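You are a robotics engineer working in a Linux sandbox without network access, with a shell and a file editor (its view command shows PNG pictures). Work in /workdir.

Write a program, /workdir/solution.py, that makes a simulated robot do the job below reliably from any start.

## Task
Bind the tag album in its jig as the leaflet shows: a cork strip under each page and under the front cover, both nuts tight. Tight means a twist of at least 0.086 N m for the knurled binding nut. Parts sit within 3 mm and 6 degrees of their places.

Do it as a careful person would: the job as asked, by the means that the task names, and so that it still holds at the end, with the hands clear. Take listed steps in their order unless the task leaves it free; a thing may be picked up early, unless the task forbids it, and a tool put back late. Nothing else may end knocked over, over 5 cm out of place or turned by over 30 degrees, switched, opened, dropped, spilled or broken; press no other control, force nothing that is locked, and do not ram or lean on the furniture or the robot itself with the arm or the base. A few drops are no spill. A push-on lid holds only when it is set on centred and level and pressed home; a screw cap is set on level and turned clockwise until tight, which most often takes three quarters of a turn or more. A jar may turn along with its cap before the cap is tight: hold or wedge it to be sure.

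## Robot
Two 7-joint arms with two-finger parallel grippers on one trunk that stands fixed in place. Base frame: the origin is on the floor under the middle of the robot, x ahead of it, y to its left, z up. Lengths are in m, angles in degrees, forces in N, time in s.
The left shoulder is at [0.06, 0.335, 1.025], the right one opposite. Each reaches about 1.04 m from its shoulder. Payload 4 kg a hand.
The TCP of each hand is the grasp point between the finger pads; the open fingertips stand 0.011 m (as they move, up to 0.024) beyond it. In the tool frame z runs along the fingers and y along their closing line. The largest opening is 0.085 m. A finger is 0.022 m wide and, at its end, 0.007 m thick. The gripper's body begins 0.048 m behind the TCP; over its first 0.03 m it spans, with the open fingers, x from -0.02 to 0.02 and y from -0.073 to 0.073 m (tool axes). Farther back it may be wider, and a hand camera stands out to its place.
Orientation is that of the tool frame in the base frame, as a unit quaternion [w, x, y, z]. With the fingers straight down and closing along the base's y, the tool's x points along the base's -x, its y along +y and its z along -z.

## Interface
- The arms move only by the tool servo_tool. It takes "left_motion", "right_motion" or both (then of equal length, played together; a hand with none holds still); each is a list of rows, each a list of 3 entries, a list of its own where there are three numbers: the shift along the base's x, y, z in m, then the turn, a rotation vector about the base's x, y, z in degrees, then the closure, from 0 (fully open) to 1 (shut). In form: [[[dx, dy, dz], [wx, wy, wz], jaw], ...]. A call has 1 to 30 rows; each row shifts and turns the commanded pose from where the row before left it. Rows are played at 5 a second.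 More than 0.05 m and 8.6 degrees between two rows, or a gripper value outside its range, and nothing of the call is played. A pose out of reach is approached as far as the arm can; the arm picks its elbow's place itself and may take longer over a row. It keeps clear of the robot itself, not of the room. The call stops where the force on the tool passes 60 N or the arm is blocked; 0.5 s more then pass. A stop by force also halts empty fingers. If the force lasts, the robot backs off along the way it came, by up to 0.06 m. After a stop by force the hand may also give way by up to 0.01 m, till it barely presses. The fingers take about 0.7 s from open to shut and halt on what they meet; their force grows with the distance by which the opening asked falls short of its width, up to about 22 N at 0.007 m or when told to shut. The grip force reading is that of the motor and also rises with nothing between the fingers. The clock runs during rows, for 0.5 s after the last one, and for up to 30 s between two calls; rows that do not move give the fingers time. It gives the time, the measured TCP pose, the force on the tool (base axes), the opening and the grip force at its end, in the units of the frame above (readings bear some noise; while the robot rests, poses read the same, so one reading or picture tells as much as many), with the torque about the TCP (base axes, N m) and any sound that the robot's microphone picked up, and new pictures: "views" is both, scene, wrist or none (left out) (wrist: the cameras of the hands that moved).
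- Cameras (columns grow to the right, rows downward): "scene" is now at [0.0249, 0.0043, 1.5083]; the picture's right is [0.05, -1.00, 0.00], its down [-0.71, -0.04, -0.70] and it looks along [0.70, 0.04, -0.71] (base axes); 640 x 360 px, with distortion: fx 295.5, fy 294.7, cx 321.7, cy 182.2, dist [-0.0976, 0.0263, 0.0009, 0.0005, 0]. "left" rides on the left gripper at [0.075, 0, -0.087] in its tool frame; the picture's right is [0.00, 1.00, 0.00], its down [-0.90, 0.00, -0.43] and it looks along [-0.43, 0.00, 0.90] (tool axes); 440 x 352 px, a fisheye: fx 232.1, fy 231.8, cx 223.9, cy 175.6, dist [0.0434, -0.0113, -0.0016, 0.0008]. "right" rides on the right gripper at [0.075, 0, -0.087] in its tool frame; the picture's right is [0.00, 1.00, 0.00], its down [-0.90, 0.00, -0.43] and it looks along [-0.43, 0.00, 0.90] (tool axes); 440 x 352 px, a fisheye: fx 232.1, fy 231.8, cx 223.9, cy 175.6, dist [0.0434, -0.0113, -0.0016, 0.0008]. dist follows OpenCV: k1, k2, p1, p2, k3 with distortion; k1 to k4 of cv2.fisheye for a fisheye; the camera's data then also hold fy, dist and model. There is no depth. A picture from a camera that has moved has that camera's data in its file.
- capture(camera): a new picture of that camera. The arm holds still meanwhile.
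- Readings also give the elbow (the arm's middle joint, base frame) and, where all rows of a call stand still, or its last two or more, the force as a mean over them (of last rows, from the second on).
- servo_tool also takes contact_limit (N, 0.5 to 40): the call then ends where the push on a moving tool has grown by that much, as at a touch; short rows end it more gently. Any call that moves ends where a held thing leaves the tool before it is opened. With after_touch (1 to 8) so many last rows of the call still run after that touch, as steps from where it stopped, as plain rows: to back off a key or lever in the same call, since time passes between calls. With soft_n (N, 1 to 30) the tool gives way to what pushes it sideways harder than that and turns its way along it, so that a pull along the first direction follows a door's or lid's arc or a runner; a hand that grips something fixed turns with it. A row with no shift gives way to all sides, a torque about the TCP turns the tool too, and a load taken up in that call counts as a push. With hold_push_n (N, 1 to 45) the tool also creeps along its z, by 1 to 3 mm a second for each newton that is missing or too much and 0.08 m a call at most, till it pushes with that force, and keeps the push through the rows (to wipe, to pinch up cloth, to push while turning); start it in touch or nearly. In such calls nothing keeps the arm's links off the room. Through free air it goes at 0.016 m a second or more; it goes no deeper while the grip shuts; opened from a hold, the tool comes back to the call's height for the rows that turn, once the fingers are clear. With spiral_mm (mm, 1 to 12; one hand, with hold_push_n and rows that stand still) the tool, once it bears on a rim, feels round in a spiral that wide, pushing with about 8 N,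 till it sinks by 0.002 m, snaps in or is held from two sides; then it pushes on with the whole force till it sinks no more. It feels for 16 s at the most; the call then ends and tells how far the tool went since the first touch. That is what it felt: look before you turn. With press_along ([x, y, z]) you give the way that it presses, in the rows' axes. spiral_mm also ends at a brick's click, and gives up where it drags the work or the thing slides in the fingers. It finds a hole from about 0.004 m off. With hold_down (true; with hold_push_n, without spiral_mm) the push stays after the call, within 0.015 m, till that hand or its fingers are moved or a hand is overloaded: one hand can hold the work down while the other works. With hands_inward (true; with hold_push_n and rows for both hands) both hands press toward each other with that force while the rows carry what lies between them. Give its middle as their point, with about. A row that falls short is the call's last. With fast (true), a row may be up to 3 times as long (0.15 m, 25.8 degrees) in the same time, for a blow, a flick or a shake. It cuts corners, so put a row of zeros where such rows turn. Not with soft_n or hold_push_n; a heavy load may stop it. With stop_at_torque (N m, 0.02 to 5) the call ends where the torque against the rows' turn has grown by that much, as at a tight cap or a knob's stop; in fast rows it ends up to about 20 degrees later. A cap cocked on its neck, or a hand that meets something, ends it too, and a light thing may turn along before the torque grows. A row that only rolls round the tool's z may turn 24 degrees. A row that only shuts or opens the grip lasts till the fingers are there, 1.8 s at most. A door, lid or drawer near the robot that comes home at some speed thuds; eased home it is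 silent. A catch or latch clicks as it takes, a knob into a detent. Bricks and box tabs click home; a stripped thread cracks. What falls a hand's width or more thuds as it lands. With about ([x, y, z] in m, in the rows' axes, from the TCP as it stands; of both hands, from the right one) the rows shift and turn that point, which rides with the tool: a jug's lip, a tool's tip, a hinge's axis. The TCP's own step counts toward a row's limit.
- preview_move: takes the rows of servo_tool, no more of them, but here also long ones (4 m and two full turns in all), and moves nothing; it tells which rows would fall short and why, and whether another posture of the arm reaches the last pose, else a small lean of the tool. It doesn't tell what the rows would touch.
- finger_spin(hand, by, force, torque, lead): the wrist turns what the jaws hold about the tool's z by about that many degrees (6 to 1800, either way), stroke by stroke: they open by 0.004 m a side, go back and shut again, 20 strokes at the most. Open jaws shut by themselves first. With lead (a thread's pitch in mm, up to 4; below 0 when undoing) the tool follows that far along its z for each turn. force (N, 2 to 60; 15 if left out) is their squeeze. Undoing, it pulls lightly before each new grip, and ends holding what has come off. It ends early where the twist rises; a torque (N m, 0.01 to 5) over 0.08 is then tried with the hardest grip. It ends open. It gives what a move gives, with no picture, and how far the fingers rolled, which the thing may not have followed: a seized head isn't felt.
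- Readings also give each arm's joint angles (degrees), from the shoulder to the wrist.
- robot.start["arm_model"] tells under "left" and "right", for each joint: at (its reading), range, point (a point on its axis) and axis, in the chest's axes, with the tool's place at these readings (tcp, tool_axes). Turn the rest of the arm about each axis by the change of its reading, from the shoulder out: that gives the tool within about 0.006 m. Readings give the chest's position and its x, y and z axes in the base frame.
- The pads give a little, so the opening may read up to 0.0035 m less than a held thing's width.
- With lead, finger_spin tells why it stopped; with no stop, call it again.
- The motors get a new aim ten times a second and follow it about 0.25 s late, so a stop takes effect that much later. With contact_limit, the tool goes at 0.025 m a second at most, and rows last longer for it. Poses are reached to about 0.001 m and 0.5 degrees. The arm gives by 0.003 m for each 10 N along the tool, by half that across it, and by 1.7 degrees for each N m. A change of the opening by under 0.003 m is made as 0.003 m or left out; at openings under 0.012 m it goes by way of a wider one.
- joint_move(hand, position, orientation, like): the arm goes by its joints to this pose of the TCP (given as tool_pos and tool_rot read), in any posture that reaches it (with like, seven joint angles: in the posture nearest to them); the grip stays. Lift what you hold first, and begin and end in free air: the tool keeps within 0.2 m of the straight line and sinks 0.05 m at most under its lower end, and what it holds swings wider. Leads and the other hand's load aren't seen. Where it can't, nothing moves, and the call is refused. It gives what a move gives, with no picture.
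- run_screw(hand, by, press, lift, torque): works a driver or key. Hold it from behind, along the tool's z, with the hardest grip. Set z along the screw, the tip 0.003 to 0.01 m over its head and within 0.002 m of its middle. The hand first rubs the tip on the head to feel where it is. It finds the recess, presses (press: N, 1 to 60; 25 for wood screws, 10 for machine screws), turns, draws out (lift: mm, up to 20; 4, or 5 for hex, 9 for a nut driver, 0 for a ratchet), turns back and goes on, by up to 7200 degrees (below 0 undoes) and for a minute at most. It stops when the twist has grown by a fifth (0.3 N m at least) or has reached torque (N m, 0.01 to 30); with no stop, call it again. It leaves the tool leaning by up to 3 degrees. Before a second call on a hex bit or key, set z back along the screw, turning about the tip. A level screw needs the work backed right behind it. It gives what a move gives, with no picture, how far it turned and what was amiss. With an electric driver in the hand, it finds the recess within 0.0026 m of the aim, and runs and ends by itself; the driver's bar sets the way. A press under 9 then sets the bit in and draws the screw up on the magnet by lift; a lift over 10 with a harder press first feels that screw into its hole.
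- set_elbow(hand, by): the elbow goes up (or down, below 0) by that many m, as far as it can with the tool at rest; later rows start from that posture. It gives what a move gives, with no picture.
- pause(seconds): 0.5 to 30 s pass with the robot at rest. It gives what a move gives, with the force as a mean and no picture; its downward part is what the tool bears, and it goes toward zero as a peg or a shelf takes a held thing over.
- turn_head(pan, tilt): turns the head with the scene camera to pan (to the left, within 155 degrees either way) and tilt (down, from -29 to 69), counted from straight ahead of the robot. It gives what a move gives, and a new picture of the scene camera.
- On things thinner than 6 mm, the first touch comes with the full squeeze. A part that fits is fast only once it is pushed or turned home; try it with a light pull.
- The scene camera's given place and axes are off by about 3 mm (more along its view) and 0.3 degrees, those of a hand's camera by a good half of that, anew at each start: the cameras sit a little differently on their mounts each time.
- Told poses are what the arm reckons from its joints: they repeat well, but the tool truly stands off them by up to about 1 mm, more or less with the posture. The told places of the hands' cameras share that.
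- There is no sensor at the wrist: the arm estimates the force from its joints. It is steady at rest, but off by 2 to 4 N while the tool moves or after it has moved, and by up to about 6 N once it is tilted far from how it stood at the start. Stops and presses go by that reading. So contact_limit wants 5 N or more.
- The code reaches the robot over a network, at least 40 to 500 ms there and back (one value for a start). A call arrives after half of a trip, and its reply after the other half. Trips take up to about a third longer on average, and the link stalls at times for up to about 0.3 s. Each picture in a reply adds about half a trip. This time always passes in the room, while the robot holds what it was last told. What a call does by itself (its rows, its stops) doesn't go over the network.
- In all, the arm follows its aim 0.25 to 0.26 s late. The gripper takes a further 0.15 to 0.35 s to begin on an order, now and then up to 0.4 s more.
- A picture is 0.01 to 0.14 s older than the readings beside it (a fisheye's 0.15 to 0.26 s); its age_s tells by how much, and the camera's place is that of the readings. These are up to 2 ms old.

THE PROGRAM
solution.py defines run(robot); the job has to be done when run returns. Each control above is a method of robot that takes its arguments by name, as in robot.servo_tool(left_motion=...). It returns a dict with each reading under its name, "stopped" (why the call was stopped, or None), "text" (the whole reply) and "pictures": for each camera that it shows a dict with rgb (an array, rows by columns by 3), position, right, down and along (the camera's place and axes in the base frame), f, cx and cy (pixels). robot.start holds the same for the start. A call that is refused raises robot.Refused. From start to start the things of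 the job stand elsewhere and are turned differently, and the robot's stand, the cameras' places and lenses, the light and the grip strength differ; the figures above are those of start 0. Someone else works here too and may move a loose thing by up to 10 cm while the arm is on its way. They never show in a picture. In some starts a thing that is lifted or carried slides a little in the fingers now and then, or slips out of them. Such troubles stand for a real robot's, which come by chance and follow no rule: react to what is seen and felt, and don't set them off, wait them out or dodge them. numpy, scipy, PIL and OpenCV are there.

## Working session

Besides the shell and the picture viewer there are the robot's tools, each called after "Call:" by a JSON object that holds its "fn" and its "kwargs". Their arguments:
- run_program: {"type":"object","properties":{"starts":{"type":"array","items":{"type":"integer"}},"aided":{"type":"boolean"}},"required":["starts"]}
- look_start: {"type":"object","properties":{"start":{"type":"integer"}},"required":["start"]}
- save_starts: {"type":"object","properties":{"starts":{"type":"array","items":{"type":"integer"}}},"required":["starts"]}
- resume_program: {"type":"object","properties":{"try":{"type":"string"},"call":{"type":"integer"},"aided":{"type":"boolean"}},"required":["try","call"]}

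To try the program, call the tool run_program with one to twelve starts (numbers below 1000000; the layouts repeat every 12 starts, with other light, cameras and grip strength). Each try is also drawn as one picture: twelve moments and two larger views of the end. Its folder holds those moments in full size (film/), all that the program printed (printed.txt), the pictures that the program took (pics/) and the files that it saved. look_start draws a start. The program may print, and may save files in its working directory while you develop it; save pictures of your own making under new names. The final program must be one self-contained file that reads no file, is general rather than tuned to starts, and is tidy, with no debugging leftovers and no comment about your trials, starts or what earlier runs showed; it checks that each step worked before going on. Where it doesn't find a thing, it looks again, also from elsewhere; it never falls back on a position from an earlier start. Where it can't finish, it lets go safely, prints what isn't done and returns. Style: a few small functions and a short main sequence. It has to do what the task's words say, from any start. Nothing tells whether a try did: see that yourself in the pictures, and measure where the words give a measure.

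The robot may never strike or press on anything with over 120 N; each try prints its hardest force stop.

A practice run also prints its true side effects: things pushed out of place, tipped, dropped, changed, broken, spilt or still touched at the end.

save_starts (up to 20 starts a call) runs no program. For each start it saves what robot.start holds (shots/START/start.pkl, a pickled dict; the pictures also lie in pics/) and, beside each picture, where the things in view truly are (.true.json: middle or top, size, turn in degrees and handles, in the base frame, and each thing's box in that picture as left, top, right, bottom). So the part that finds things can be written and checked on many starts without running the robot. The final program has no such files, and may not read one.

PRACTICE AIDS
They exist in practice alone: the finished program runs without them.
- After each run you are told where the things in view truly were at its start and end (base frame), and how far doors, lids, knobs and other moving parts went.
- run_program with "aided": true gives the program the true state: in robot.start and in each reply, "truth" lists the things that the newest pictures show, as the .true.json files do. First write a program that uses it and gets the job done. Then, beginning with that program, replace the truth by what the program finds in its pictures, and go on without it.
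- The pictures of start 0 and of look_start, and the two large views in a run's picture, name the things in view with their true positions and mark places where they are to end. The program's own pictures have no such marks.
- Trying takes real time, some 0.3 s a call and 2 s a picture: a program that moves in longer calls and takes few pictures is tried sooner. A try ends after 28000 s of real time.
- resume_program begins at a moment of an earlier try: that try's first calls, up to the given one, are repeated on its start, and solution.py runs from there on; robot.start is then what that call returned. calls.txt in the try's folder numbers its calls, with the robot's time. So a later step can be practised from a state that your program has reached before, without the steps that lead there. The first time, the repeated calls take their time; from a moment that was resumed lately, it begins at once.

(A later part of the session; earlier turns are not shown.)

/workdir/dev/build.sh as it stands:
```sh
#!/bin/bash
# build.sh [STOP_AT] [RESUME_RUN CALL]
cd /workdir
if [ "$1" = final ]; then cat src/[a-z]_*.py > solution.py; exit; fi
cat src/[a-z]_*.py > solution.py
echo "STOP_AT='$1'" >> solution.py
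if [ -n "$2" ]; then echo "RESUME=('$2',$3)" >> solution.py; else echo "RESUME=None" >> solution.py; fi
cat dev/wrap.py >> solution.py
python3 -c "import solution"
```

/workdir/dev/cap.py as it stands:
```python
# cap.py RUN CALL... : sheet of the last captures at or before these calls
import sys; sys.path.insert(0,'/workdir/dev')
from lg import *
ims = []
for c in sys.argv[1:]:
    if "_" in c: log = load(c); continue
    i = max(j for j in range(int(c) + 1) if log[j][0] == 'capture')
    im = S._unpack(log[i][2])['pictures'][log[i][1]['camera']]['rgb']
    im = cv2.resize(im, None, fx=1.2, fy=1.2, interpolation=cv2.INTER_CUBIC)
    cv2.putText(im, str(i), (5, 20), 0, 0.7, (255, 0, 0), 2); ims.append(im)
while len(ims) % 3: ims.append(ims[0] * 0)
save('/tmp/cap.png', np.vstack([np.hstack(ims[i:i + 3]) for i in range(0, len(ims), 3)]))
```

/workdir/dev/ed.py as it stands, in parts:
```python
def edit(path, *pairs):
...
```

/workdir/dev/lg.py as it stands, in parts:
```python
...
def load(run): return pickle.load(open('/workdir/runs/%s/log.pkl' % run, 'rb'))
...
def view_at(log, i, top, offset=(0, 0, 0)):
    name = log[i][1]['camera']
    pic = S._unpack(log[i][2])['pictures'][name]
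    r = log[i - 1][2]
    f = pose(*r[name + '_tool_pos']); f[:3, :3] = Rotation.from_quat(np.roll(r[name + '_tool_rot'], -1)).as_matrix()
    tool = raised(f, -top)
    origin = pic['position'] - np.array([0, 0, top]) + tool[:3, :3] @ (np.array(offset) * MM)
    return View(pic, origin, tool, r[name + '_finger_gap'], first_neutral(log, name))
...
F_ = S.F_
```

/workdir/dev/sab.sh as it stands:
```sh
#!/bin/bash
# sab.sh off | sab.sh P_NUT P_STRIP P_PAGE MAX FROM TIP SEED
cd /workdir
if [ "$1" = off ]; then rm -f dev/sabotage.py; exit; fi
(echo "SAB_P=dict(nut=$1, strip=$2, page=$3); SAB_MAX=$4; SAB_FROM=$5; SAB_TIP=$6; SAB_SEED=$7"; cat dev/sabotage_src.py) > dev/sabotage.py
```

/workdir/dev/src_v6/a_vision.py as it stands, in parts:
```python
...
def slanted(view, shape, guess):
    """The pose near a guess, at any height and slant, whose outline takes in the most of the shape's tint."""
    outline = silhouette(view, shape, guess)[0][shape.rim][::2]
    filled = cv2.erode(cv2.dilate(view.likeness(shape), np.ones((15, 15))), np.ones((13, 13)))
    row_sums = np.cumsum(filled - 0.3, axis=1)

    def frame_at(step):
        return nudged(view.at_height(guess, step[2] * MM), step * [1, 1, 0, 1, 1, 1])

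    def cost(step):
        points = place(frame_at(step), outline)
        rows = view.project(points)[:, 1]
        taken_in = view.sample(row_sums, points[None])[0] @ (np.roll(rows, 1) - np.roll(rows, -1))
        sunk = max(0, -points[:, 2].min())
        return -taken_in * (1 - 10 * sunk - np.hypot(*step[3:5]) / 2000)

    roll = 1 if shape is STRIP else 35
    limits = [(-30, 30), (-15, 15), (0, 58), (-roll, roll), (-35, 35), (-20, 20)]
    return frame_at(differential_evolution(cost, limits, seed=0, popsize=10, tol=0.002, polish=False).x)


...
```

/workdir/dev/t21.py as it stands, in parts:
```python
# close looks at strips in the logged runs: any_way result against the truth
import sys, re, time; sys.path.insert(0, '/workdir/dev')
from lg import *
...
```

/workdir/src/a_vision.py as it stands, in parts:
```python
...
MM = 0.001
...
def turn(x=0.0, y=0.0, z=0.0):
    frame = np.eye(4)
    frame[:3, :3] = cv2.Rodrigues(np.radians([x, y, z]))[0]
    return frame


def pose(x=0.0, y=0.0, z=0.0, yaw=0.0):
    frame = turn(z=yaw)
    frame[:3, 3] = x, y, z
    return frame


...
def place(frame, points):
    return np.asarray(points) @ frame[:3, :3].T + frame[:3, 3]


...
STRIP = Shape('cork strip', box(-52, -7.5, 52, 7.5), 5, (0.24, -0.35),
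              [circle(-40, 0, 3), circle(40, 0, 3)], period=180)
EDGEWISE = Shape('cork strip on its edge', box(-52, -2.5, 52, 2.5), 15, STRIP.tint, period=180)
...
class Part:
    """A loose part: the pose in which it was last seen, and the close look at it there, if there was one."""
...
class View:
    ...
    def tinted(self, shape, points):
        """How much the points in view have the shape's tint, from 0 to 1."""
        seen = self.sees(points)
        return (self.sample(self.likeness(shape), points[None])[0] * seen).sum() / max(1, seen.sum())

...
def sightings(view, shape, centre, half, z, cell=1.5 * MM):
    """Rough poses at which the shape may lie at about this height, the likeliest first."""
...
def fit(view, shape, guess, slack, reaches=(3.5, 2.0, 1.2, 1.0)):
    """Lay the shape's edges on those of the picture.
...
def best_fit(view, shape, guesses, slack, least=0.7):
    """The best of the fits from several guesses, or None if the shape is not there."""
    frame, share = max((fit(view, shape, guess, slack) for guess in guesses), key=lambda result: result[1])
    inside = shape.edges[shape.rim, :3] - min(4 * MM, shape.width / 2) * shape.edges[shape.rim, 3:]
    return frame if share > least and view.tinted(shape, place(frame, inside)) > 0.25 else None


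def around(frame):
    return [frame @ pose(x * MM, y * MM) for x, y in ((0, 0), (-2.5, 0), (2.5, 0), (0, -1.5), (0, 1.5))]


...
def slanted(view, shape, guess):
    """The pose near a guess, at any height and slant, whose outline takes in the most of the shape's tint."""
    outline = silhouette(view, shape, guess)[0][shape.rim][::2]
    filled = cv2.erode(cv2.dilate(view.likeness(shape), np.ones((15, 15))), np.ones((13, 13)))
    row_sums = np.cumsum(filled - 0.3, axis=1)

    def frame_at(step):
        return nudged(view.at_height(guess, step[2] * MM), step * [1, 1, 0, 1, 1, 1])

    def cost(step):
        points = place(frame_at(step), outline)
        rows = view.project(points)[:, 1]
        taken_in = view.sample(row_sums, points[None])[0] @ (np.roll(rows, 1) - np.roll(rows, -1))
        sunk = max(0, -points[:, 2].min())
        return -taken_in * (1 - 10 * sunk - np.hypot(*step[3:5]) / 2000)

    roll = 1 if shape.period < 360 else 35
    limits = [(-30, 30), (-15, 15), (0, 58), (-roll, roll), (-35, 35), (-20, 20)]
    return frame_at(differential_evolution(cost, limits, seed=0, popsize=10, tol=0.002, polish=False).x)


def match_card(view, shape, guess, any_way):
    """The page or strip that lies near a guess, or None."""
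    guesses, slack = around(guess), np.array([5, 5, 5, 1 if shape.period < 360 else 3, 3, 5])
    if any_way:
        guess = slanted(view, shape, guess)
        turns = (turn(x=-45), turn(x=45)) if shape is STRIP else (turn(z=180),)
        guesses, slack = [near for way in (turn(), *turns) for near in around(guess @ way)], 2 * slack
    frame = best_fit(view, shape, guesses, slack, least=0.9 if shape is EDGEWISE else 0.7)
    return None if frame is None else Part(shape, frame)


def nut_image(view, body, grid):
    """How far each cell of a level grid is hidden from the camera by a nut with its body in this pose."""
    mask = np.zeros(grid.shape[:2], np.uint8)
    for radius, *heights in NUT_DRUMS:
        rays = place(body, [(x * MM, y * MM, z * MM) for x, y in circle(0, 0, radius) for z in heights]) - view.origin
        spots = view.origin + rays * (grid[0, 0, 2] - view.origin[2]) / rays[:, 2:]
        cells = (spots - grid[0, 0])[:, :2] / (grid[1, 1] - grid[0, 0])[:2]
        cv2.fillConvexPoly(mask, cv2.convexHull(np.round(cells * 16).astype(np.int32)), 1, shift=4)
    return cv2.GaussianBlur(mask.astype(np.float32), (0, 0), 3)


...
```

```bash
cd /workdir && cat > /tmp/e.py <<'EOF'
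import sys; sys.path.insert(0,'/workdir/dev')
from ed import edit
edit('/workdir/src/a_vision.py',
 (("""def match_card(view, shape, guess, any_way):""", """def nut_image("""), '''def match_card(view, shape, guess, any_way):
    """The page or strip that lies near a guess, or None."""
    guesses, slack = around(guess), np.array([5, 5, 5, 1 if shape.period < 360 else 3, 3, 5])
    if any_way:
        guess = slanted(view, shape, guess)
        guesses, slack = around(guess) + around(guess @ pose(yaw=180)), 2 * slack
    frame = best_fit(view, shape, guesses, slack, least=0.9 if shape is EDGEWISE else 0.7)
    if frame is None and any_way and shape is STRIP:
        rolled = [near for roll in (-45, 45) for near in around(guess @ turn(x=roll))]
        frame = best_fit(view, shape, rolled, np.array([10, 10, 5, 10, 6, 10]), least=0.9)
    return None if frame is None else Part(shape, frame)


'''))
EOF
python3 /tmp/e.py && sed -n '/^def match_card/,/^def match_nut/p' src/a_vision.py && dev/build.sh "" && cat > dev/t20.py <<'EOF'
import sys, re; sys.path.insert(0, '/workdir/dev')
from lg import *
for run, i, c in (('024_start3', 148, (.709, -.083)), ('024_start3', 166, (.709, -.083)), ('021_start3', 459, (.708, -.082)), ('023_start10', 248, (.696, -.106)),('021_start3', 148, (.708, -.082))):
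    log = load(run); cal = {}
    for l in open('runs/%s/trace.txt' % run):
        m = re.search(r'tune_camera (\w+) top (\S+) offset \[(.*?)\]', l)
        if m: cal[m.group(1)] = float(m.group(2)), [float(x) for x in m.group(3).split()]
    v = view_at(log, i, *cal['right'])
    print(i, [(t['centre'], t['yaw'], t['tilt']) for t in log[i][2]['truth'] if 'cork' in t['name']][:1])
    shape = EDGEWISE
    for g in sightings(v, shape, np.array(c), (.02, .02), 0)[:3]:
        s = slanted(v, shape, g)
        print('  ', shape.name, S.F_(g), 'slanted', S.F_(s))
        for nm, gs in (('slanted', around(s)), ('plain', [x for d in (-.005, 0, .005) for x in around(g @ pose(x=d))])):
            f, q = max((fit(v, shape, x, 2 * np.array([5, 5, 5, 1, 3, 5])) for x in gs), key=lambda r: r[1])
            inside = shape.edges[shape.rim, :3] - min(4 * MM, shape.width / 2) * shape.edges[shape.rim, 3:]
            print('      ', nm, 'q%.2f' % q, S.F_(f), 'tint %.2f' % v.tinted(shape, place(f, inside)))
EOF
python3 dev/t20.py
```

```text
def match_card(view, shape, guess, any_way):
    """The page or strip that lies near a guess, or None."""
    guesses, slack = around(guess), np.array([5, 5, 5, 1 if shape.period < 360 else 3, 3, 5])
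    if any_way:
        guess = slanted(view, shape, guess)
        guesses, slack = around(guess) + around(guess @ pose(yaw=180)), 2 * slack
    frame = best_fit(view, shape, guesses, slack, least=0.9 if shape is EDGEWISE else 0.7)
    if frame is None and any_way and shape is STRIP:
        rolled = [near for roll in (-45, 45) for near in around(guess @ turn(x=roll))]
        frame = best_fit(view, shape, rolled, np.array([10, 10, 5, 10, 6, 10]), least=0.9)
    return None if frame is None else Part(shape, frame)


def nut_image(view, body, grid):
    """How far each cell of a level grid is hidden from the camera by a nut with its body in this pose."""
    mask = np.zeros(grid.shape[:2], np.uint8)
    for radius, *heights in NUT_DRUMS:
        rays = place(body, [(x * MM, y * MM, z * MM) for x, y in circle(0, 0, radius) for z in heights]) - view.origin
        spots = view.origin + rays * (grid[0, 0, 2] - view.origin[2]) / rays[:, 2:]
        cells = (spots - grid[0, 0])[:, :2] / (grid[1, 1] - grid[0, 0])[:2]
        cv2.fillConvexPoly(mask, cv2.convexHull(np.round(cells * 16).astype(np.int32)), 1, shift=4)
    return cv2.GaussianBlur(mask.astype(np.float32), (0, 0), 3)


def match_nut(view, spot, any_way, cell=0.4 * MM):
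148 [([0.709, -0.083, 0.807], 47.0, 90)]
   cork strip on its edge [714.0 -79.5 0.0 y48.00 t0.00] slanted [715.7 -77.3 14.2 y46.70 t6.07]
       slanted q1.00 [709.9 -83.8 3.6 y46.37 t5.19] tint 0.85
       plain q1.00 [709.4 -84.8 -0.3 y46.78 t2.22] tint 0.85
   cork strip on its edge [705.0 -90.0 0.0 y48.00 t0.00] slanted [715.5 -77.5 13.7 y46.75 t5.65]
       slanted q1.00 [709.7 -83.9 3.2 y46.36 t4.82] tint 0.85
       plain q1.00 [707.9 -86.5 -0.4 y46.77 t2.72] tint 0.83
   cork strip on its edge [724.5 -69.0 0.0 y48.00 t0.00] slanted [716.0 -76.8 15.5 y46.66 t6.94]
       slanted q1.00 [710.7 -83.0 7.3 y46.29 t7.86] tint 0.83
       plain q0.44 [719.3 -74.3 2.7 y46.76 t1.36] tint 0.76
166 [([0.709, -0.083, 0.807], 47.0, 90)]
   cork strip on its edge [712.5 -81.0 0.0 y48.00 t0.00] slanted [713.6 -79.5 7.1 y46.50 t0.78]
       slanted q1.00 [709.5 -84.4 0.5 y46.62 t0.90] tint 0.85
       plain q1.00 [709.2 -84.7 -0.9 y46.62 t0.44] tint 0.85
   cork strip on its edge [703.5 -91.5 0.0 y48.00 t0.00] slanted [713.8 -79.6 8.9 y46.50 t0.92]
       slanted q1.00 [709.7 -84.4 1.1 y46.63 t1.43] tint 0.85
       plain q1.00 [707.6 -86.3 -2.5 y46.63 t1.15] tint 0.85
   cork strip on its edge [723.0 -69.0 0.0 y48.00 t0.00] slanted [718.1 -74.8 37.5 y46.86 t20.90]
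       slanted q0.93 [715.9 -77.5 26.2 y46.49 t20.62] tint 0.89
       plain q0.45 [718.4 -75.0 -2.2 y46.65 t0.07] tint 0.77
459 [([0.708, -0.082, 0.807], 54.0, 90)]
   cork strip on its edge [698.0 -72.5 0.0 y72.00 t0.00] slanted [710.2 -55.8 58.0 y74.80 t20.21]
       slanted q0.52 [709.9 -58.3 74.5 y72.34 t22.75] tint 0.22
       plain q0.71 [695.7 -77.6 -2.1 y71.91 t0.22] tint 0.73
   cork strip on its edge [708.5 -83.0 0.0 y56.00 t0.00] slanted [714.6 -35.2 57.9 y67.89 t34.91]
       slanted q0.70 [718.0 -21.1 68.1 y68.38 t37.81] tint 0.19
       plain q0.86 [708.6 -84.3 -2.4 y53.42 t1.51] tint 0.68
   cork strip on its edge [693.5 -86.0 0.0 y72.00 t0.00] slanted [710.2 -55.8 58.0 y74.77 t20.20]
       slanted q0.52 [709.9 -58.4 74.4 y72.31 t22.58] tint 0.22
       plain q0.72 [695.1 -79.0 -3.7 y71.89 t0.33] tint 0.73
248 [([0.696, -0.106, 0.807], 56.0, 90)]
   cork strip on its edge [696.5 -105.5 0.0 y56.00 t0.00] slanted [704.4 -95.2 40.1 y56.08 t21.14]
       slanted q0.88 [700.6 -99.6 20.4 y56.10 t18.62] tint 0.91
       plain q1.00 [695.2 -108.0 -3.1 y55.64 t1.55] tint 0.90
   cork strip on its edge [705.5 -92.0 0.0 y56.00 t0.00] slanted [706.2 -92.7 45.3 y55.90 t26.49]
       slanted q0.63 [704.1 -94.5 25.1 y56.26 t30.02] tint 0.92
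       plain q0.89 [711.4 -84.3 -0.4 y55.64 t0.10] tint 0.70
   cork strip on its edge [689.0 -117.5 0.0 y56.00 t0.00] slanted [706.4 -92.5 45.7 y55.93 t26.77]
       slanted q0.63 [704.2 -94.4 25.4 y56.25 t29.96] tint 0.91
       plain q0.74 [693.1 -111.0 0.2 y55.68 t0.09] tint 0.84
148 [([0.708, -0.082, 0.807], 51.0, 90)]
   cork strip on its edge [708.5 -83.0 0.0 y48.00 t0.00] slanted [721.5 -65.4 47.5 y51.14 t24.28]
       slanted q0.87 [713.8 -76.0 26.1 y51.03 t21.36] tint 0.88
       plain q1.00 [707.9 -84.1 -1.6 y50.76 t0.66] tint 0.85
   cork strip on its edge [717.5 -72.5 0.0 y48.00 t0.00] slanted [715.6 -73.3 25.7 y51.40 t13.67]
       slanted q0.98 [711.4 -79.3 16.4 y50.80 t14.50] tint 0.85
       plain q0.47 [712.6 -78.2 -0.1 y50.62 t0.06] tint 0.82
   cork strip on its edge [699.5 -93.5 0.0 y48.00 t0.00] slanted [721.5 -65.5 47.4 y51.17 t24.20]
       slanted q0.89 [713.5 -76.5 24.5 y50.99 t20.44] tint 0.88
       plain q0.75 [706.9 -85.4 -0.6 y50.79 t0.04] tint 0.82
```

```bash
cd /workdir && cat > /tmp/e.py <<'EOF'
import sys; sys.path.insert(0,'/workdir/dev')
from ed import edit
edit('/workdir/src/a_vision.py',
 ("    roll = 1 if shape.period < 360 else 35\n", "    roll = 1 if shape is STRIP else 35\n"),
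 ("""    if any_way:
        guess = slanted(view, shape, guess)
""", """    if shape is EDGEWISE:
        guesses += around(guess @ pose(x=-6 * MM)) + around(guess @ pose(x=6 * MM))
    if any_way:
        guess = slanted(view, shape, guess)
"""))
EOF
python3 /tmp/e.py && dev/build.sh "" && python3 dev/t21.py 024_start3 023_start10 022_start7 022_start3 021_start3 021_start7 020_start1 020_start3 020_start5 020_start7 | grep "None\|U"
```

```text
024_start3 #148 true [709. -83.   7.] y47 t90 -> None  on its edge[709.3 -84.9 -0.2 y46.76 t0.70]U
024_start3 #166 true [709. -83.   7.] y47 t90 -> None  on its edge[709.3 -84.5 -1.2 y46.63 t0.42]U
024_start3 #547 true [ 717. -101.    7.] y33 t127 -> None [718.0 -104.4 3.8 y34.19 t52.36]U
024_start3 #565 true [ 717. -101.    7.] y33 t127 -> None [718.1 -104.6 4.1 y33.52 t53.02]U
024_start3 #583 true [ 717. -101.    7.] y33 t127 -> None [718.3 -104.5 3.8 y33.51 t52.94]U
024_start3 #601 true [ 717. -101.    7.] y33 t127 -> None [717.9 -104.5 2.7 y34.80 t52.34]U
024_start3 #619 true [ 717. -101.    7.] y33 t127 -> None [718.2 -104.1 4.5 y33.62 t52.96]U
023_start10 #248 true [ 696. -106.    7.] y56 t90 -> None  on its edge[696.5 -106.1 -0.8 y55.67 t0.37]U
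022_start3 #438 true [706. -62.  17.] y-109 t52 -> None None
022_start3 #456 true [706. -62.  17.] y-109 t52 -> None None
022_start3 #474 true [706. -62.  17.] y-109 t52 -> None None
022_start3 #491 true [706. -62.  17.] y-109 t52 -> None None
022_start3 #509 true [706. -62.  17.] y-109 t52 -> None None
022_start3 #579 true [706. -62.  17.] y-109 t52 -> None None
022_start3 #597 true [706. -62.  17.] y-109 t52 -> None None
022_start3 #601 true [708. -83.   7.] y49 t90 -> [700.3 -79.1 -1.8 y71.25 t2.22] [704.2 -63.4 15.0 y62.00 t49.04]U
022_start3 #627 true [709. -58.  17.] y-102 t142 -> None None
022_start3 #631 true [703. -80.   7.] y64 t90 -> None [708.5 -60.2 12.6 y-101.82 t9.55]
022_start3 #686 true [709. -56.  14.] y-110 t27 -> None [709.2 -58.4 8.5 y-109.79 t10.99]
021_start3 #148 true [708. -82.   7.] y51 t90 -> None  on its edge[708.0 -83.9 -1.8 y50.76 t0.85]U
021_start3 #226 true [711. -82.   8.] y52 t174 -> [711.4 -83.5 6.1 y51.40 t3.78] None
021_start3 #230 true [711. -82.   8.] y52 t174 -> [711.0 -83.9 4.3 y51.66 t4.89] None
021_start3 #247 true [ 724. -129.   13.] y7 t178 -> [723.7 -130.9 8.5 y7.38 t0.03] None
021_start3 #264 true [ 723. -130.   13.] y8 t178 -> [722.6 -131.9 8.7 y7.58 t0.16] None
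021_start3 #294 true [711. -99.  11.] y26 t148 -> [709.0 -101.8 2.9 y26.17 t2.33] None
021_start3 #298 true [711. -99.  11.] y26 t148 -> [709.3 -101.7 2.6 y26.61 t2.03] None
021_start3 #332 true [ 723. -130.   13.] y8 t178 -> [724.1 -131.3 9.4 y7.84 t1.54] None
021_start3 #387 true [708. -82.   7.] y54 t90 -> None  on its edge[708.1 -83.7 -1.4 y53.63 t0.69]U
021_start3 #455 true [705. -62.  17.] y-108 t128 -> None None
021_start3 #459 true [708. -82.   7.] y54 t90 -> None None
021_start3 #489 true [728. -69.   8.] y-115 t6 -> [728.3 -70.7 4.7 y65.54 t2.59]  on its edge[709.7 -81.1 -1.5 y67.12 t0.43]U
021_start3 #492 true [728. -69.   8.] y-115 t6 -> [728.6 -70.6 4.9 y65.34 t3.90]  on its edge[710.2 -80.5 -0.3 y67.58 t0.55]U
021_start3 #522 true [731. -70.   8.] y-112 t6 -> [730.7 -70.5 5.6 y68.53 t2.24]  on its edge[710.6 -80.0 -1.3 y67.38 t0.57]U
021_start3 #539 true [731. -70.   8.] y-112 t6 -> [730.6 -71.0 5.3 y68.61 t2.13]  on its edge[710.9 -79.6 -1.0 y67.42 t0.74]U
021_start3 #556 true [731. -70.   8.] y-112 t6 -> [730.7 -70.6 6.3 y68.17 t1.15]  on its edge[710.5 -79.6 -0.6 y67.54 t0.62]U
021_start3 #559 true [731. -70.   8.] y-112 t6 -> [730.6 -70.8 5.6 y68.02 t2.92]  on its edge[710.4 -79.8 -1.1 y67.62 t0.75]U
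021_start3 #563 true [731. -70.   8.] y-112 t6 -> None  on its edge[710.1 -79.8 -1.8 y67.36 t0.62]U
021_start3 #593 true [727. -71.   8.] y-117 t6 -> [726.9 -72.7 5.2 y62.97 t2.96]  on its edge[707.3 -81.6 -1.4 y63.84 t0.59]U
021_start3 #597 true [727. -71.   8.] y-117 t6 -> [726.8 -73.0 5.2 y62.67 t3.84]  on its edge[706.7 -81.7 -2.8 y63.69 t1.10]U
021_start3 #627 true [743. -77.   8.] y-116 t7 -> [742.8 -78.8 6.2 y63.87 t1.73] None
021_start3 #631 true [743. -77.   8.] y-116 t7 -> [742.7 -78.5 5.5 y63.78 t2.99] None
020_start5 #620 true [ 673. -104.   18.] y48 t159 -> None [673.7 -101.4 14.4 y47.81 t17.04]
020_start5 #624 true [ 673. -104.   18.] y48 t159 -> None [673.4 -101.5 15.7 y47.59 t16.29]
020_start5 #1113 true [ 663. -137.   10.] y50 t13 -> [662.8 -135.7 6.8 y49.64 t3.85] None
```

```bash
cd /workdir && python3 dev/cap.py 022_start3 438 627 601; cat > dev/t20.py <<'EOF'
import sys, re; sys.path.insert(0, '/workdir/dev')
from lg import *
for run, i, c in (('022_start3', 438, (.706, -.062)), ('022_start3', 474, (.706, -.062)), ('022_start3', 627, (.709, -.058)), ('021_start3', 455, (.705, -.062)), ('021_start3', 226, (.711, -.082))):
    log = load(run); cal = {}
    for l in open('runs/%s/trace.txt' % run):
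        m = re.search(r'tune_camera (\w+) top (\S+) offset \[(.*?)\]', l)
        if m: cal[m.group(1)] = float(m.group(2)), [float(x) for x in m.group(3).split()]
    v = view_at(log, i, *cal['right'])
    print(i, [(t['centre'], t['yaw'], t['tilt']) for t in log[i][2]['truth'] if 'cork' in t['name']])
    shape = STRIP
    for g in sightings(v, shape, np.array(c), (.02, .02), 0.012)[:3]:
        s = slanted(v, shape, g)
        print('  ', shape.name, S.F_(g), 'slanted', S.F_(s))
        for nm, gs, sl in (('unrolled', around(s), [10, 10, 10, 2, 6, 10]), ('rolled', [n for r in (-45, 45) for n in around(s @ turn(x=r))], [10, 10, 5, 10, 6, 10])):
            f, q = max((fit(v, shape, x, np.array(sl)) for x in gs), key=lambda r: r[1])
            inside = shape.edges[shape.rim, :3] - min(4 * MM, shape.width / 2) * shape.edges[shape.rim, 3:]
            print('      ', nm, 'q%.2f' % q, S.F_(f), 'tint %.2f' % v.tinted(shape, place(f, inside)))
EOF
python3 dev/t20.py
```

```text
438 [([0.708, -0.083, 0.807], 49.0, 90), ([0.706, -0.062, 0.817], -109.0, 52), ([0.735, -0.215, 0.812], 8.0, 0)]
   cork strip [702.0 -70.5 12.0 y72.00 t0.00] slanted [707.4 -58.5 33.6 y74.08 t2.75]
       unrolled q0.60 [704.1 -61.6 25.6 y72.22 t1.28] tint 0.50
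       rolled q0.67 [707.3 -57.6 30.7 y72.90 t36.95] tint 0.34
   cork strip [709.5 -48.0 12.0 y72.00 t0.00] slanted [706.5 -60.9 23.1 y74.16 t8.13]
       unrolled q0.63 [706.2 -64.1 12.5 y71.25 t7.99] tint 0.68
       rolled q0.77 [705.3 -63.2 18.5 y61.31 t53.38] tint 0.48
474 [([0.708, -0.083, 0.807], 49.0, 90), ([0.706, -0.062, 0.817], -109.0, 52), ([0.735, -0.215, 0.812], 8.0, 0)]
   cork strip [703.5 -69.0 12.0 y72.00 t0.00] slanted [706.1 -49.1 57.8 y72.14 t17.58]
       unrolled q0.66 [707.4 -55.6 39.3 y72.54 t8.87] tint 0.45
       rolled q0.67 [706.7 -44.3 63.0 y92.15 t47.61] tint 0.37
   cork strip [709.5 -46.5 12.0 y76.00 t0.00] slanted [706.0 -49.5 55.8 y72.71 t15.74]
       unrolled q0.68 [707.2 -56.1 37.9 y72.60 t7.97] tint 0.45
       rolled q0.67 [706.1 -48.5 55.4 y88.73 t45.78] tint 0.33
   cork strip [696.0 -81.0 12.0 y68.00 t0.00] slanted [706.2 -49.3 57.6 y72.27 t17.45]
       unrolled q0.64 [707.9 -52.1 48.7 y72.76 t13.64] tint 0.39
       rolled q0.68 [706.7 -43.8 64.3 y92.39 t47.65] tint 0.37
627 [([0.703, -0.08, 0.807], 64.0, 90), ([0.709, -0.058, 0.817], -102.0, 142), ([0.738, -0.217, 0.812], 8.0, 0)]
   cork strip [708.0 -63.5 12.0 y76.00 t0.00] slanted [709.8 -53.3 37.2 y77.00 t5.14]
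       unrolled q0.56 [709.7 -55.4 26.0 y76.86 t0.14] tint 0.73
       rolled q0.78 [711.1 -54.7 27.2 y80.07 t47.54] tint 0.74
   cork strip [711.0 -50.0 12.0 y76.00 t0.00] slanted [709.6 -53.4 36.7 y77.00 t4.63]
       unrolled q0.58 [709.8 -54.5 25.8 y76.79 t0.95] tint 0.69
       rolled q0.75 [711.0 -54.6 26.4 y80.79 t46.43] tint 0.74
   cork strip [705.0 -77.0 12.0 y76.00 t0.00] slanted [709.7 -53.4 37.1 y76.90 t5.04]
       unrolled q0.57 [709.7 -54.5 25.4 y76.76 t1.42] tint 0.69
       rolled q0.77 [711.1 -54.6 26.5 y80.77 t46.24] tint 0.74
455 [([0.708, -0.082, 0.807], 54.0, 90), ([0.705, -0.062, 0.817], -108.0, 128), ([0.736, -0.219, 0.812], 7.0, 0)]
   cork strip [702.5 -72.0 12.0 y72.00 t0.00] slanted [710.8 -53.1 57.1 y72.01 t21.31]
       unrolled q0.55 [712.1 -51.6 56.9 y71.53 t20.49] tint 0.24
       rolled q0.59 [711.2 -49.7 62.1 y88.77 t44.29] tint 0.28
   cork strip [707.0 -58.5 12.0 y72.00 t0.00] slanted [710.7 -53.2 56.7 y71.66 t21.06]
       unrolled q0.56 [712.0 -52.1 55.6 y71.20 t19.65] tint 0.24
       rolled q0.57 [710.7 -51.9 59.1 y85.73 t40.22] tint 0.22
   cork strip [711.5 -45.0 12.0 y72.00 t0.00] slanted [710.7 -53.3 56.9 y71.90 t21.25]
       unrolled q0.57 [712.1 -51.7 56.8 y71.40 t20.48] tint 0.24
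       rolled q0.60 [711.1 -49.8 61.6 y88.80 t44.40] tint 0.28
226 [([0.711, -0.082, 0.808], 52.0, 174), ([0.739, -0.091, 0.805], 57.0, 176), ([0.736, -0.219, 0.812], 7.0, 0)]
   cork strip [713.0 -81.5 12.0 y52.00 t0.00] slanted [727.1 -69.0 58.0 y45.17 t22.29]
       unrolled q0.44 [726.0 -69.1 55.4 y46.41 t21.38] tint 0.50
       rolled q0.46 [727.2 -72.4 49.7 y57.07 t42.25] tint 0.41
   cork strip [704.0 -93.5 12.0 y52.00 t0.00] slanted [727.2 -69.0 58.0 y45.17 t22.30]
       unrolled q0.45 [727.3 -71.5 53.3 y44.35 t20.28] tint 0.48
       rolled q0.47 [727.3 -72.4 49.4 y57.33 t42.26] tint 0.41
   cork strip [722.0 -69.5 12.0 y52.00 t0.00] slanted [727.1 -68.9 58.0 y45.06 t22.36]
       unrolled q0.43 [726.7 -68.6 57.7 y46.37 t22.60] tint 0.50
       rolled q0.47 [725.8 -70.7 52.7 y60.36 t45.13] tint 0.44
```

View /tmp/cap.png

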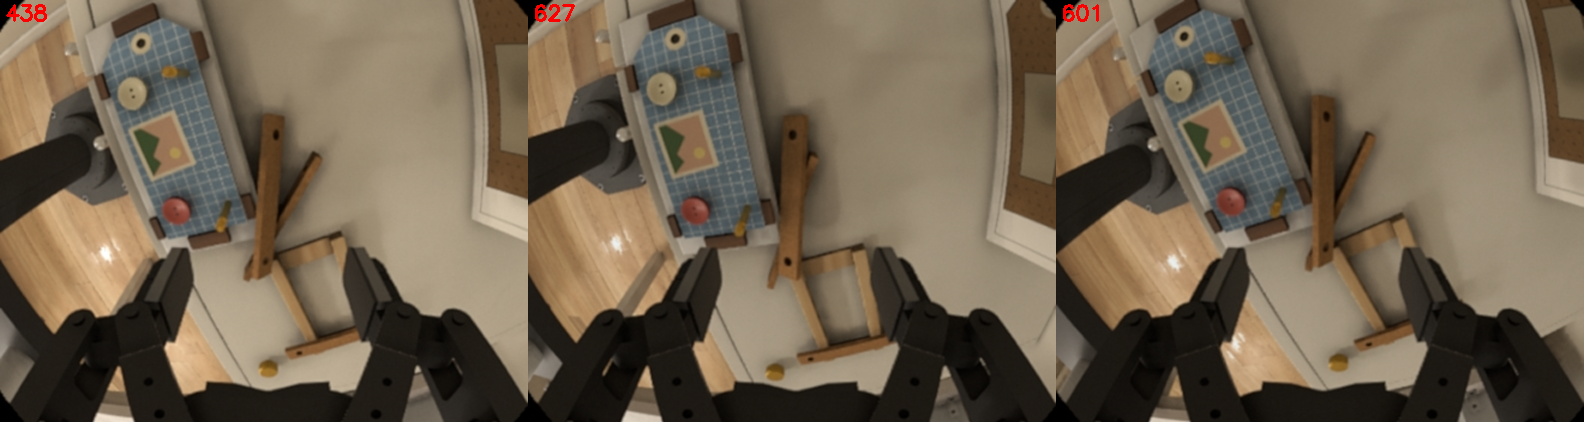

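```bash
cd /workdir && rm -f dev/scenario.py && cp -r src dev/src_v7 && dev/build.sh final && python3 -c "import solution" && awk 'length > 120 {print FILENAME": "FNR": "length}' solution.py; python3 -m pyflakes solution.py 2>&1 | head
```

```text
solution.py: 1061: 121
python3.13: No module named pyflakes
```

Call:
{"fn": "run_program", "kwargs": {"starts": [24]}}

```text
start 24: the program ran to its end; ended at 1214 s after 448 calls; force stops 0; side effects: none; picture: runs/025_start24/film.png
truly, at the start (base frame, m): cork strip middle [0.734, -0.166, 0.812], turned -3.0 degrees; green page middle [0.715, 0.359, 0.814], turned 175.0 degrees; cork strip middle [0.731, -0.211, 0.812], turned -3.0 degrees; pink page middle [0.699, 0.19, 0.814], turned 175.0 degrees; cork strip middle [0.728, -0.256, 0.812], turned -3.0 degrees; brown front cover middle [0.707, 0.274, 0.811], turned 175.0 degrees; knurled binding nut middle [0.633, 0.112, 0.806], turned -16.0 degrees; knurled binding nut middle [0.64, 0.043, 0.806], turned -64.0 degrees
truly, at the end (base frame, m): cork strip middle [0.746, 0.0, 0.823], turned 91.0 degrees; green page middle [0.726, 0.01, 0.829], turned -89.0 degrees; cork strip middle [0.746, 0.0, 0.831], turned 90.0 degrees; pink page middle [0.726, 0.01, 0.837], turned -89.0 degrees; cork strip middle [0.746, 0.0, 0.839], turned 91.0 degrees; brown front cover middle [0.726, 0.01, 0.843], turned -89.0 degrees; knurled binding nut middle [0.745, 0.04, 0.851], turned -144.0 degrees; knurled binding nut middle [0.746, -0.04, 0.851], turned -35.0 degrees; page rest middle [0.707, 0.275, 0.805], turned -95.0 degrees; strip rest middle [0.731, -0.211, 0.805], turned -93.0 degrees; blue back cover middle [0.726, 0.01, 0.835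], turned -89.0 degrees; binding jig middle [0.725, 0.01, 0.811], turned -90.0 degrees; sheet of pink paper middle [0.47, -0.63, 0.76], its own corners [[0.366, -0.555, 0.76], [0.374, -0.715, 0.76], [0.574, -0.705, 0.76], [0.566, -0.545, 0.76]], 100% lying open; middle left small parts cabinet drawer middle [0.825, -0.605, 0.897], slid to 0.0 (shut 0.0, open 0.125); top left small parts cabinet drawer middle [0.825, -0.605, 0.994], slid to 0.0 (shut 0.0, open 0.125); album leaflet middle [0.89, 0.047, 0.94], turned -90.0 degrees
truly, parts that move: middle left small parts cabinet drawer slides from 0 (shut) to 125 (open) mm: 0 at the start, 0 to 0 on the way, 0 at the end; top left small parts cabinet drawer slides from 0 (shut) to 125 (open) mm: 0 at the start, 0 to 0 on the way, 0 at the end; bottom left small parts cabinet drawer slides from 0 (shut) to 125 (open) mm: 0 at the start, 0 to 0 on the way, 0 at the end; right low cupboard door turns from 0 (shut) to 108 (open) degrees: 0 at the start, 0 to 0 on the way, 0 at the end; left low cupboard door turns from 0 (shut) to 108 (open) degrees: 0 at the start, 0 to 0 on the way, 0 at the end
The album is bound and both nuts are tight.
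```

View /workdir/runs/025_start24/film.png

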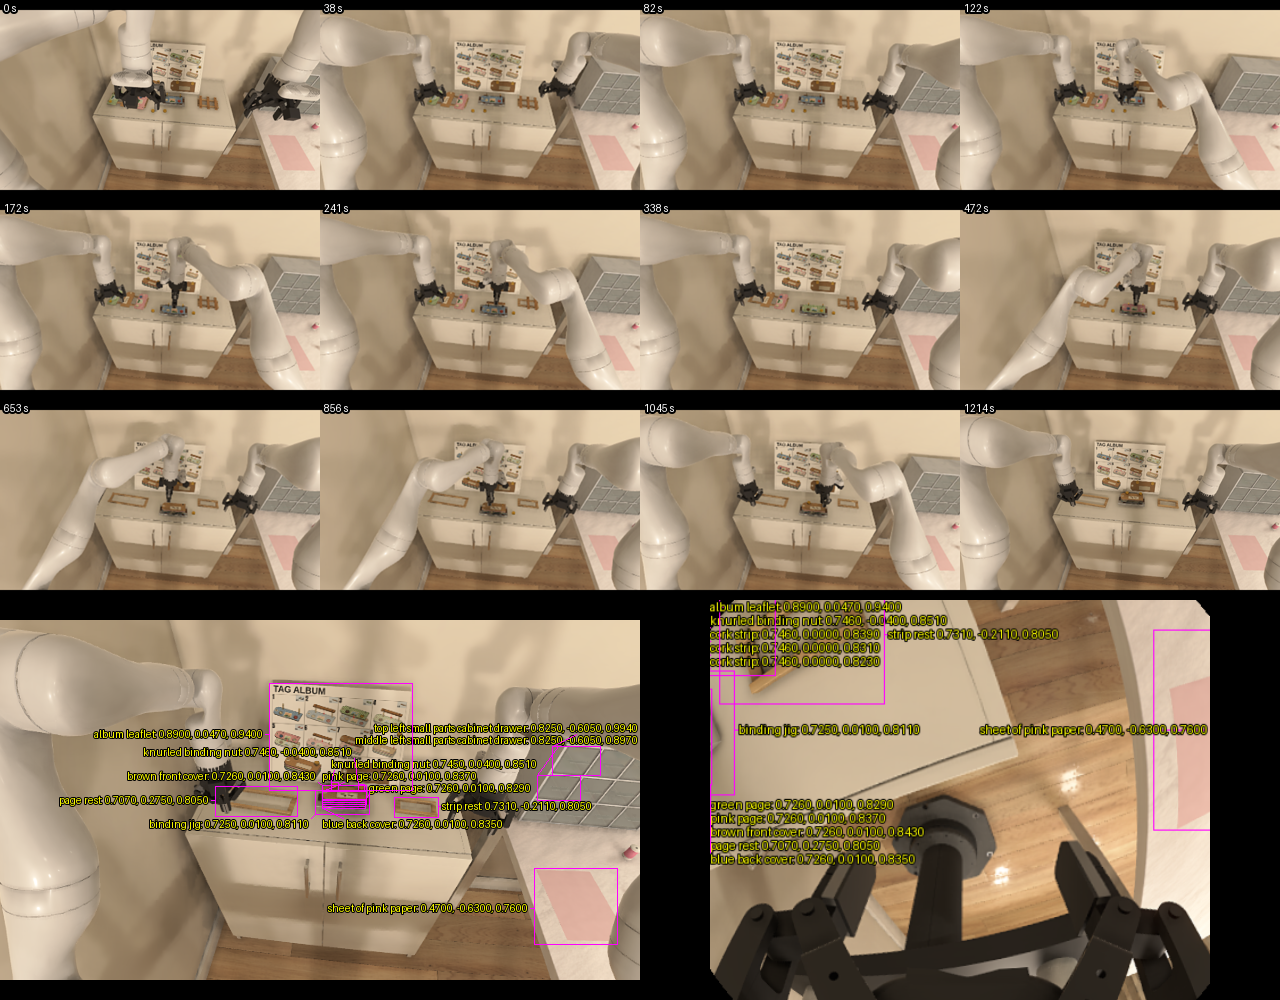

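```bash
cd /workdir; grep -i "finger_spin" runs/025_start24/calls.txt | cut -c1-250; tail -3 runs/025_start24/calls.txt | cut -c1-200
```

```text
360 720.6 s finger_spin
362 792.0 s finger_spin
364 855.8 s finger_spin
365 867.4 s finger_spin
399 984.4 s finger_spin
401 1045.4 s finger_spin
403 1100.0 s finger_spin
404 1111.9 s finger_spin
421 1151.2 s finger_spin
422 1163.0 s finger_spin
446 1208.5 s capture
447 1210.2 s servo_tool
448 1214.0 s servo_tool
```

```bash
cd /workdir && cp solution.py dev/final_v7.py && dev/sab.sh off; ls dev/sabotage.py dev/scenario.py; dev/build.sh ""; nproc; uptime; ls -l --time-style=full-iso runs/025_start24 runs/024_start3
```

```text
2
 06:47:35 up 11:33,  0 users,  load average: 0.05, 0.01, 0.07
runs/024_start3:
total 24828
-rw-r--r-- 1 agent agent    13332 1970-01-01 00:00:00.000000000 +0000 calls.txt
drwxr-xr-x 2 agent agent     4096 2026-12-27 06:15:50.978375298 +0000 film
-rw-r--r-- 1 agent agent  1326093 1970-01-01 00:00:00.000000000 +0000 film.png
-rw-r--r-- 1 agent agent 23975144 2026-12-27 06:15:27.510374308 +0000 log.pkl
drwxr-xr-x 2 agent agent     4096 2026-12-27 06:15:25.939177252 +0000 pics
-rw-r--r-- 1 agent agent      349 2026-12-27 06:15:27.486374307 +0000 printed.txt
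-rw-r--r-- 1 agent agent    69463 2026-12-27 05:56:41.573604134 +0000 solution.py
-rw-r--r-- 1 agent agent    17833 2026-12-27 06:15:27.486374307 +0000 trace.txt

runs/025_start24:
total 1448
-rw-r--r-- 1 agent agent    9689 1970-01-01 00:00:00.000000000 +0000 calls.txt
drwxr-xr-x 2 agent agent    4096 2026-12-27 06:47:00.654454158 +0000 film
-rw-r--r-- 1 agent agent 1386573 1970-01-01 00:00:00.000000000 +0000 film.png
drwxr-xr-x 2 agent agent    4096 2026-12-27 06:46:23.024224542 +0000 pics
-rw-r--r-- 1 agent agent      44 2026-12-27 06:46:26.999232935 +0000 printed.txt
-rw-r--r-- 1 agent agent   66323 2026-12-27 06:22:39.641240190 +0000 solution.pyls: cannot access 'dev/sabotage.py': No such file or directory
ls: cannot access 'dev/scenario.py': No such file or directory
```

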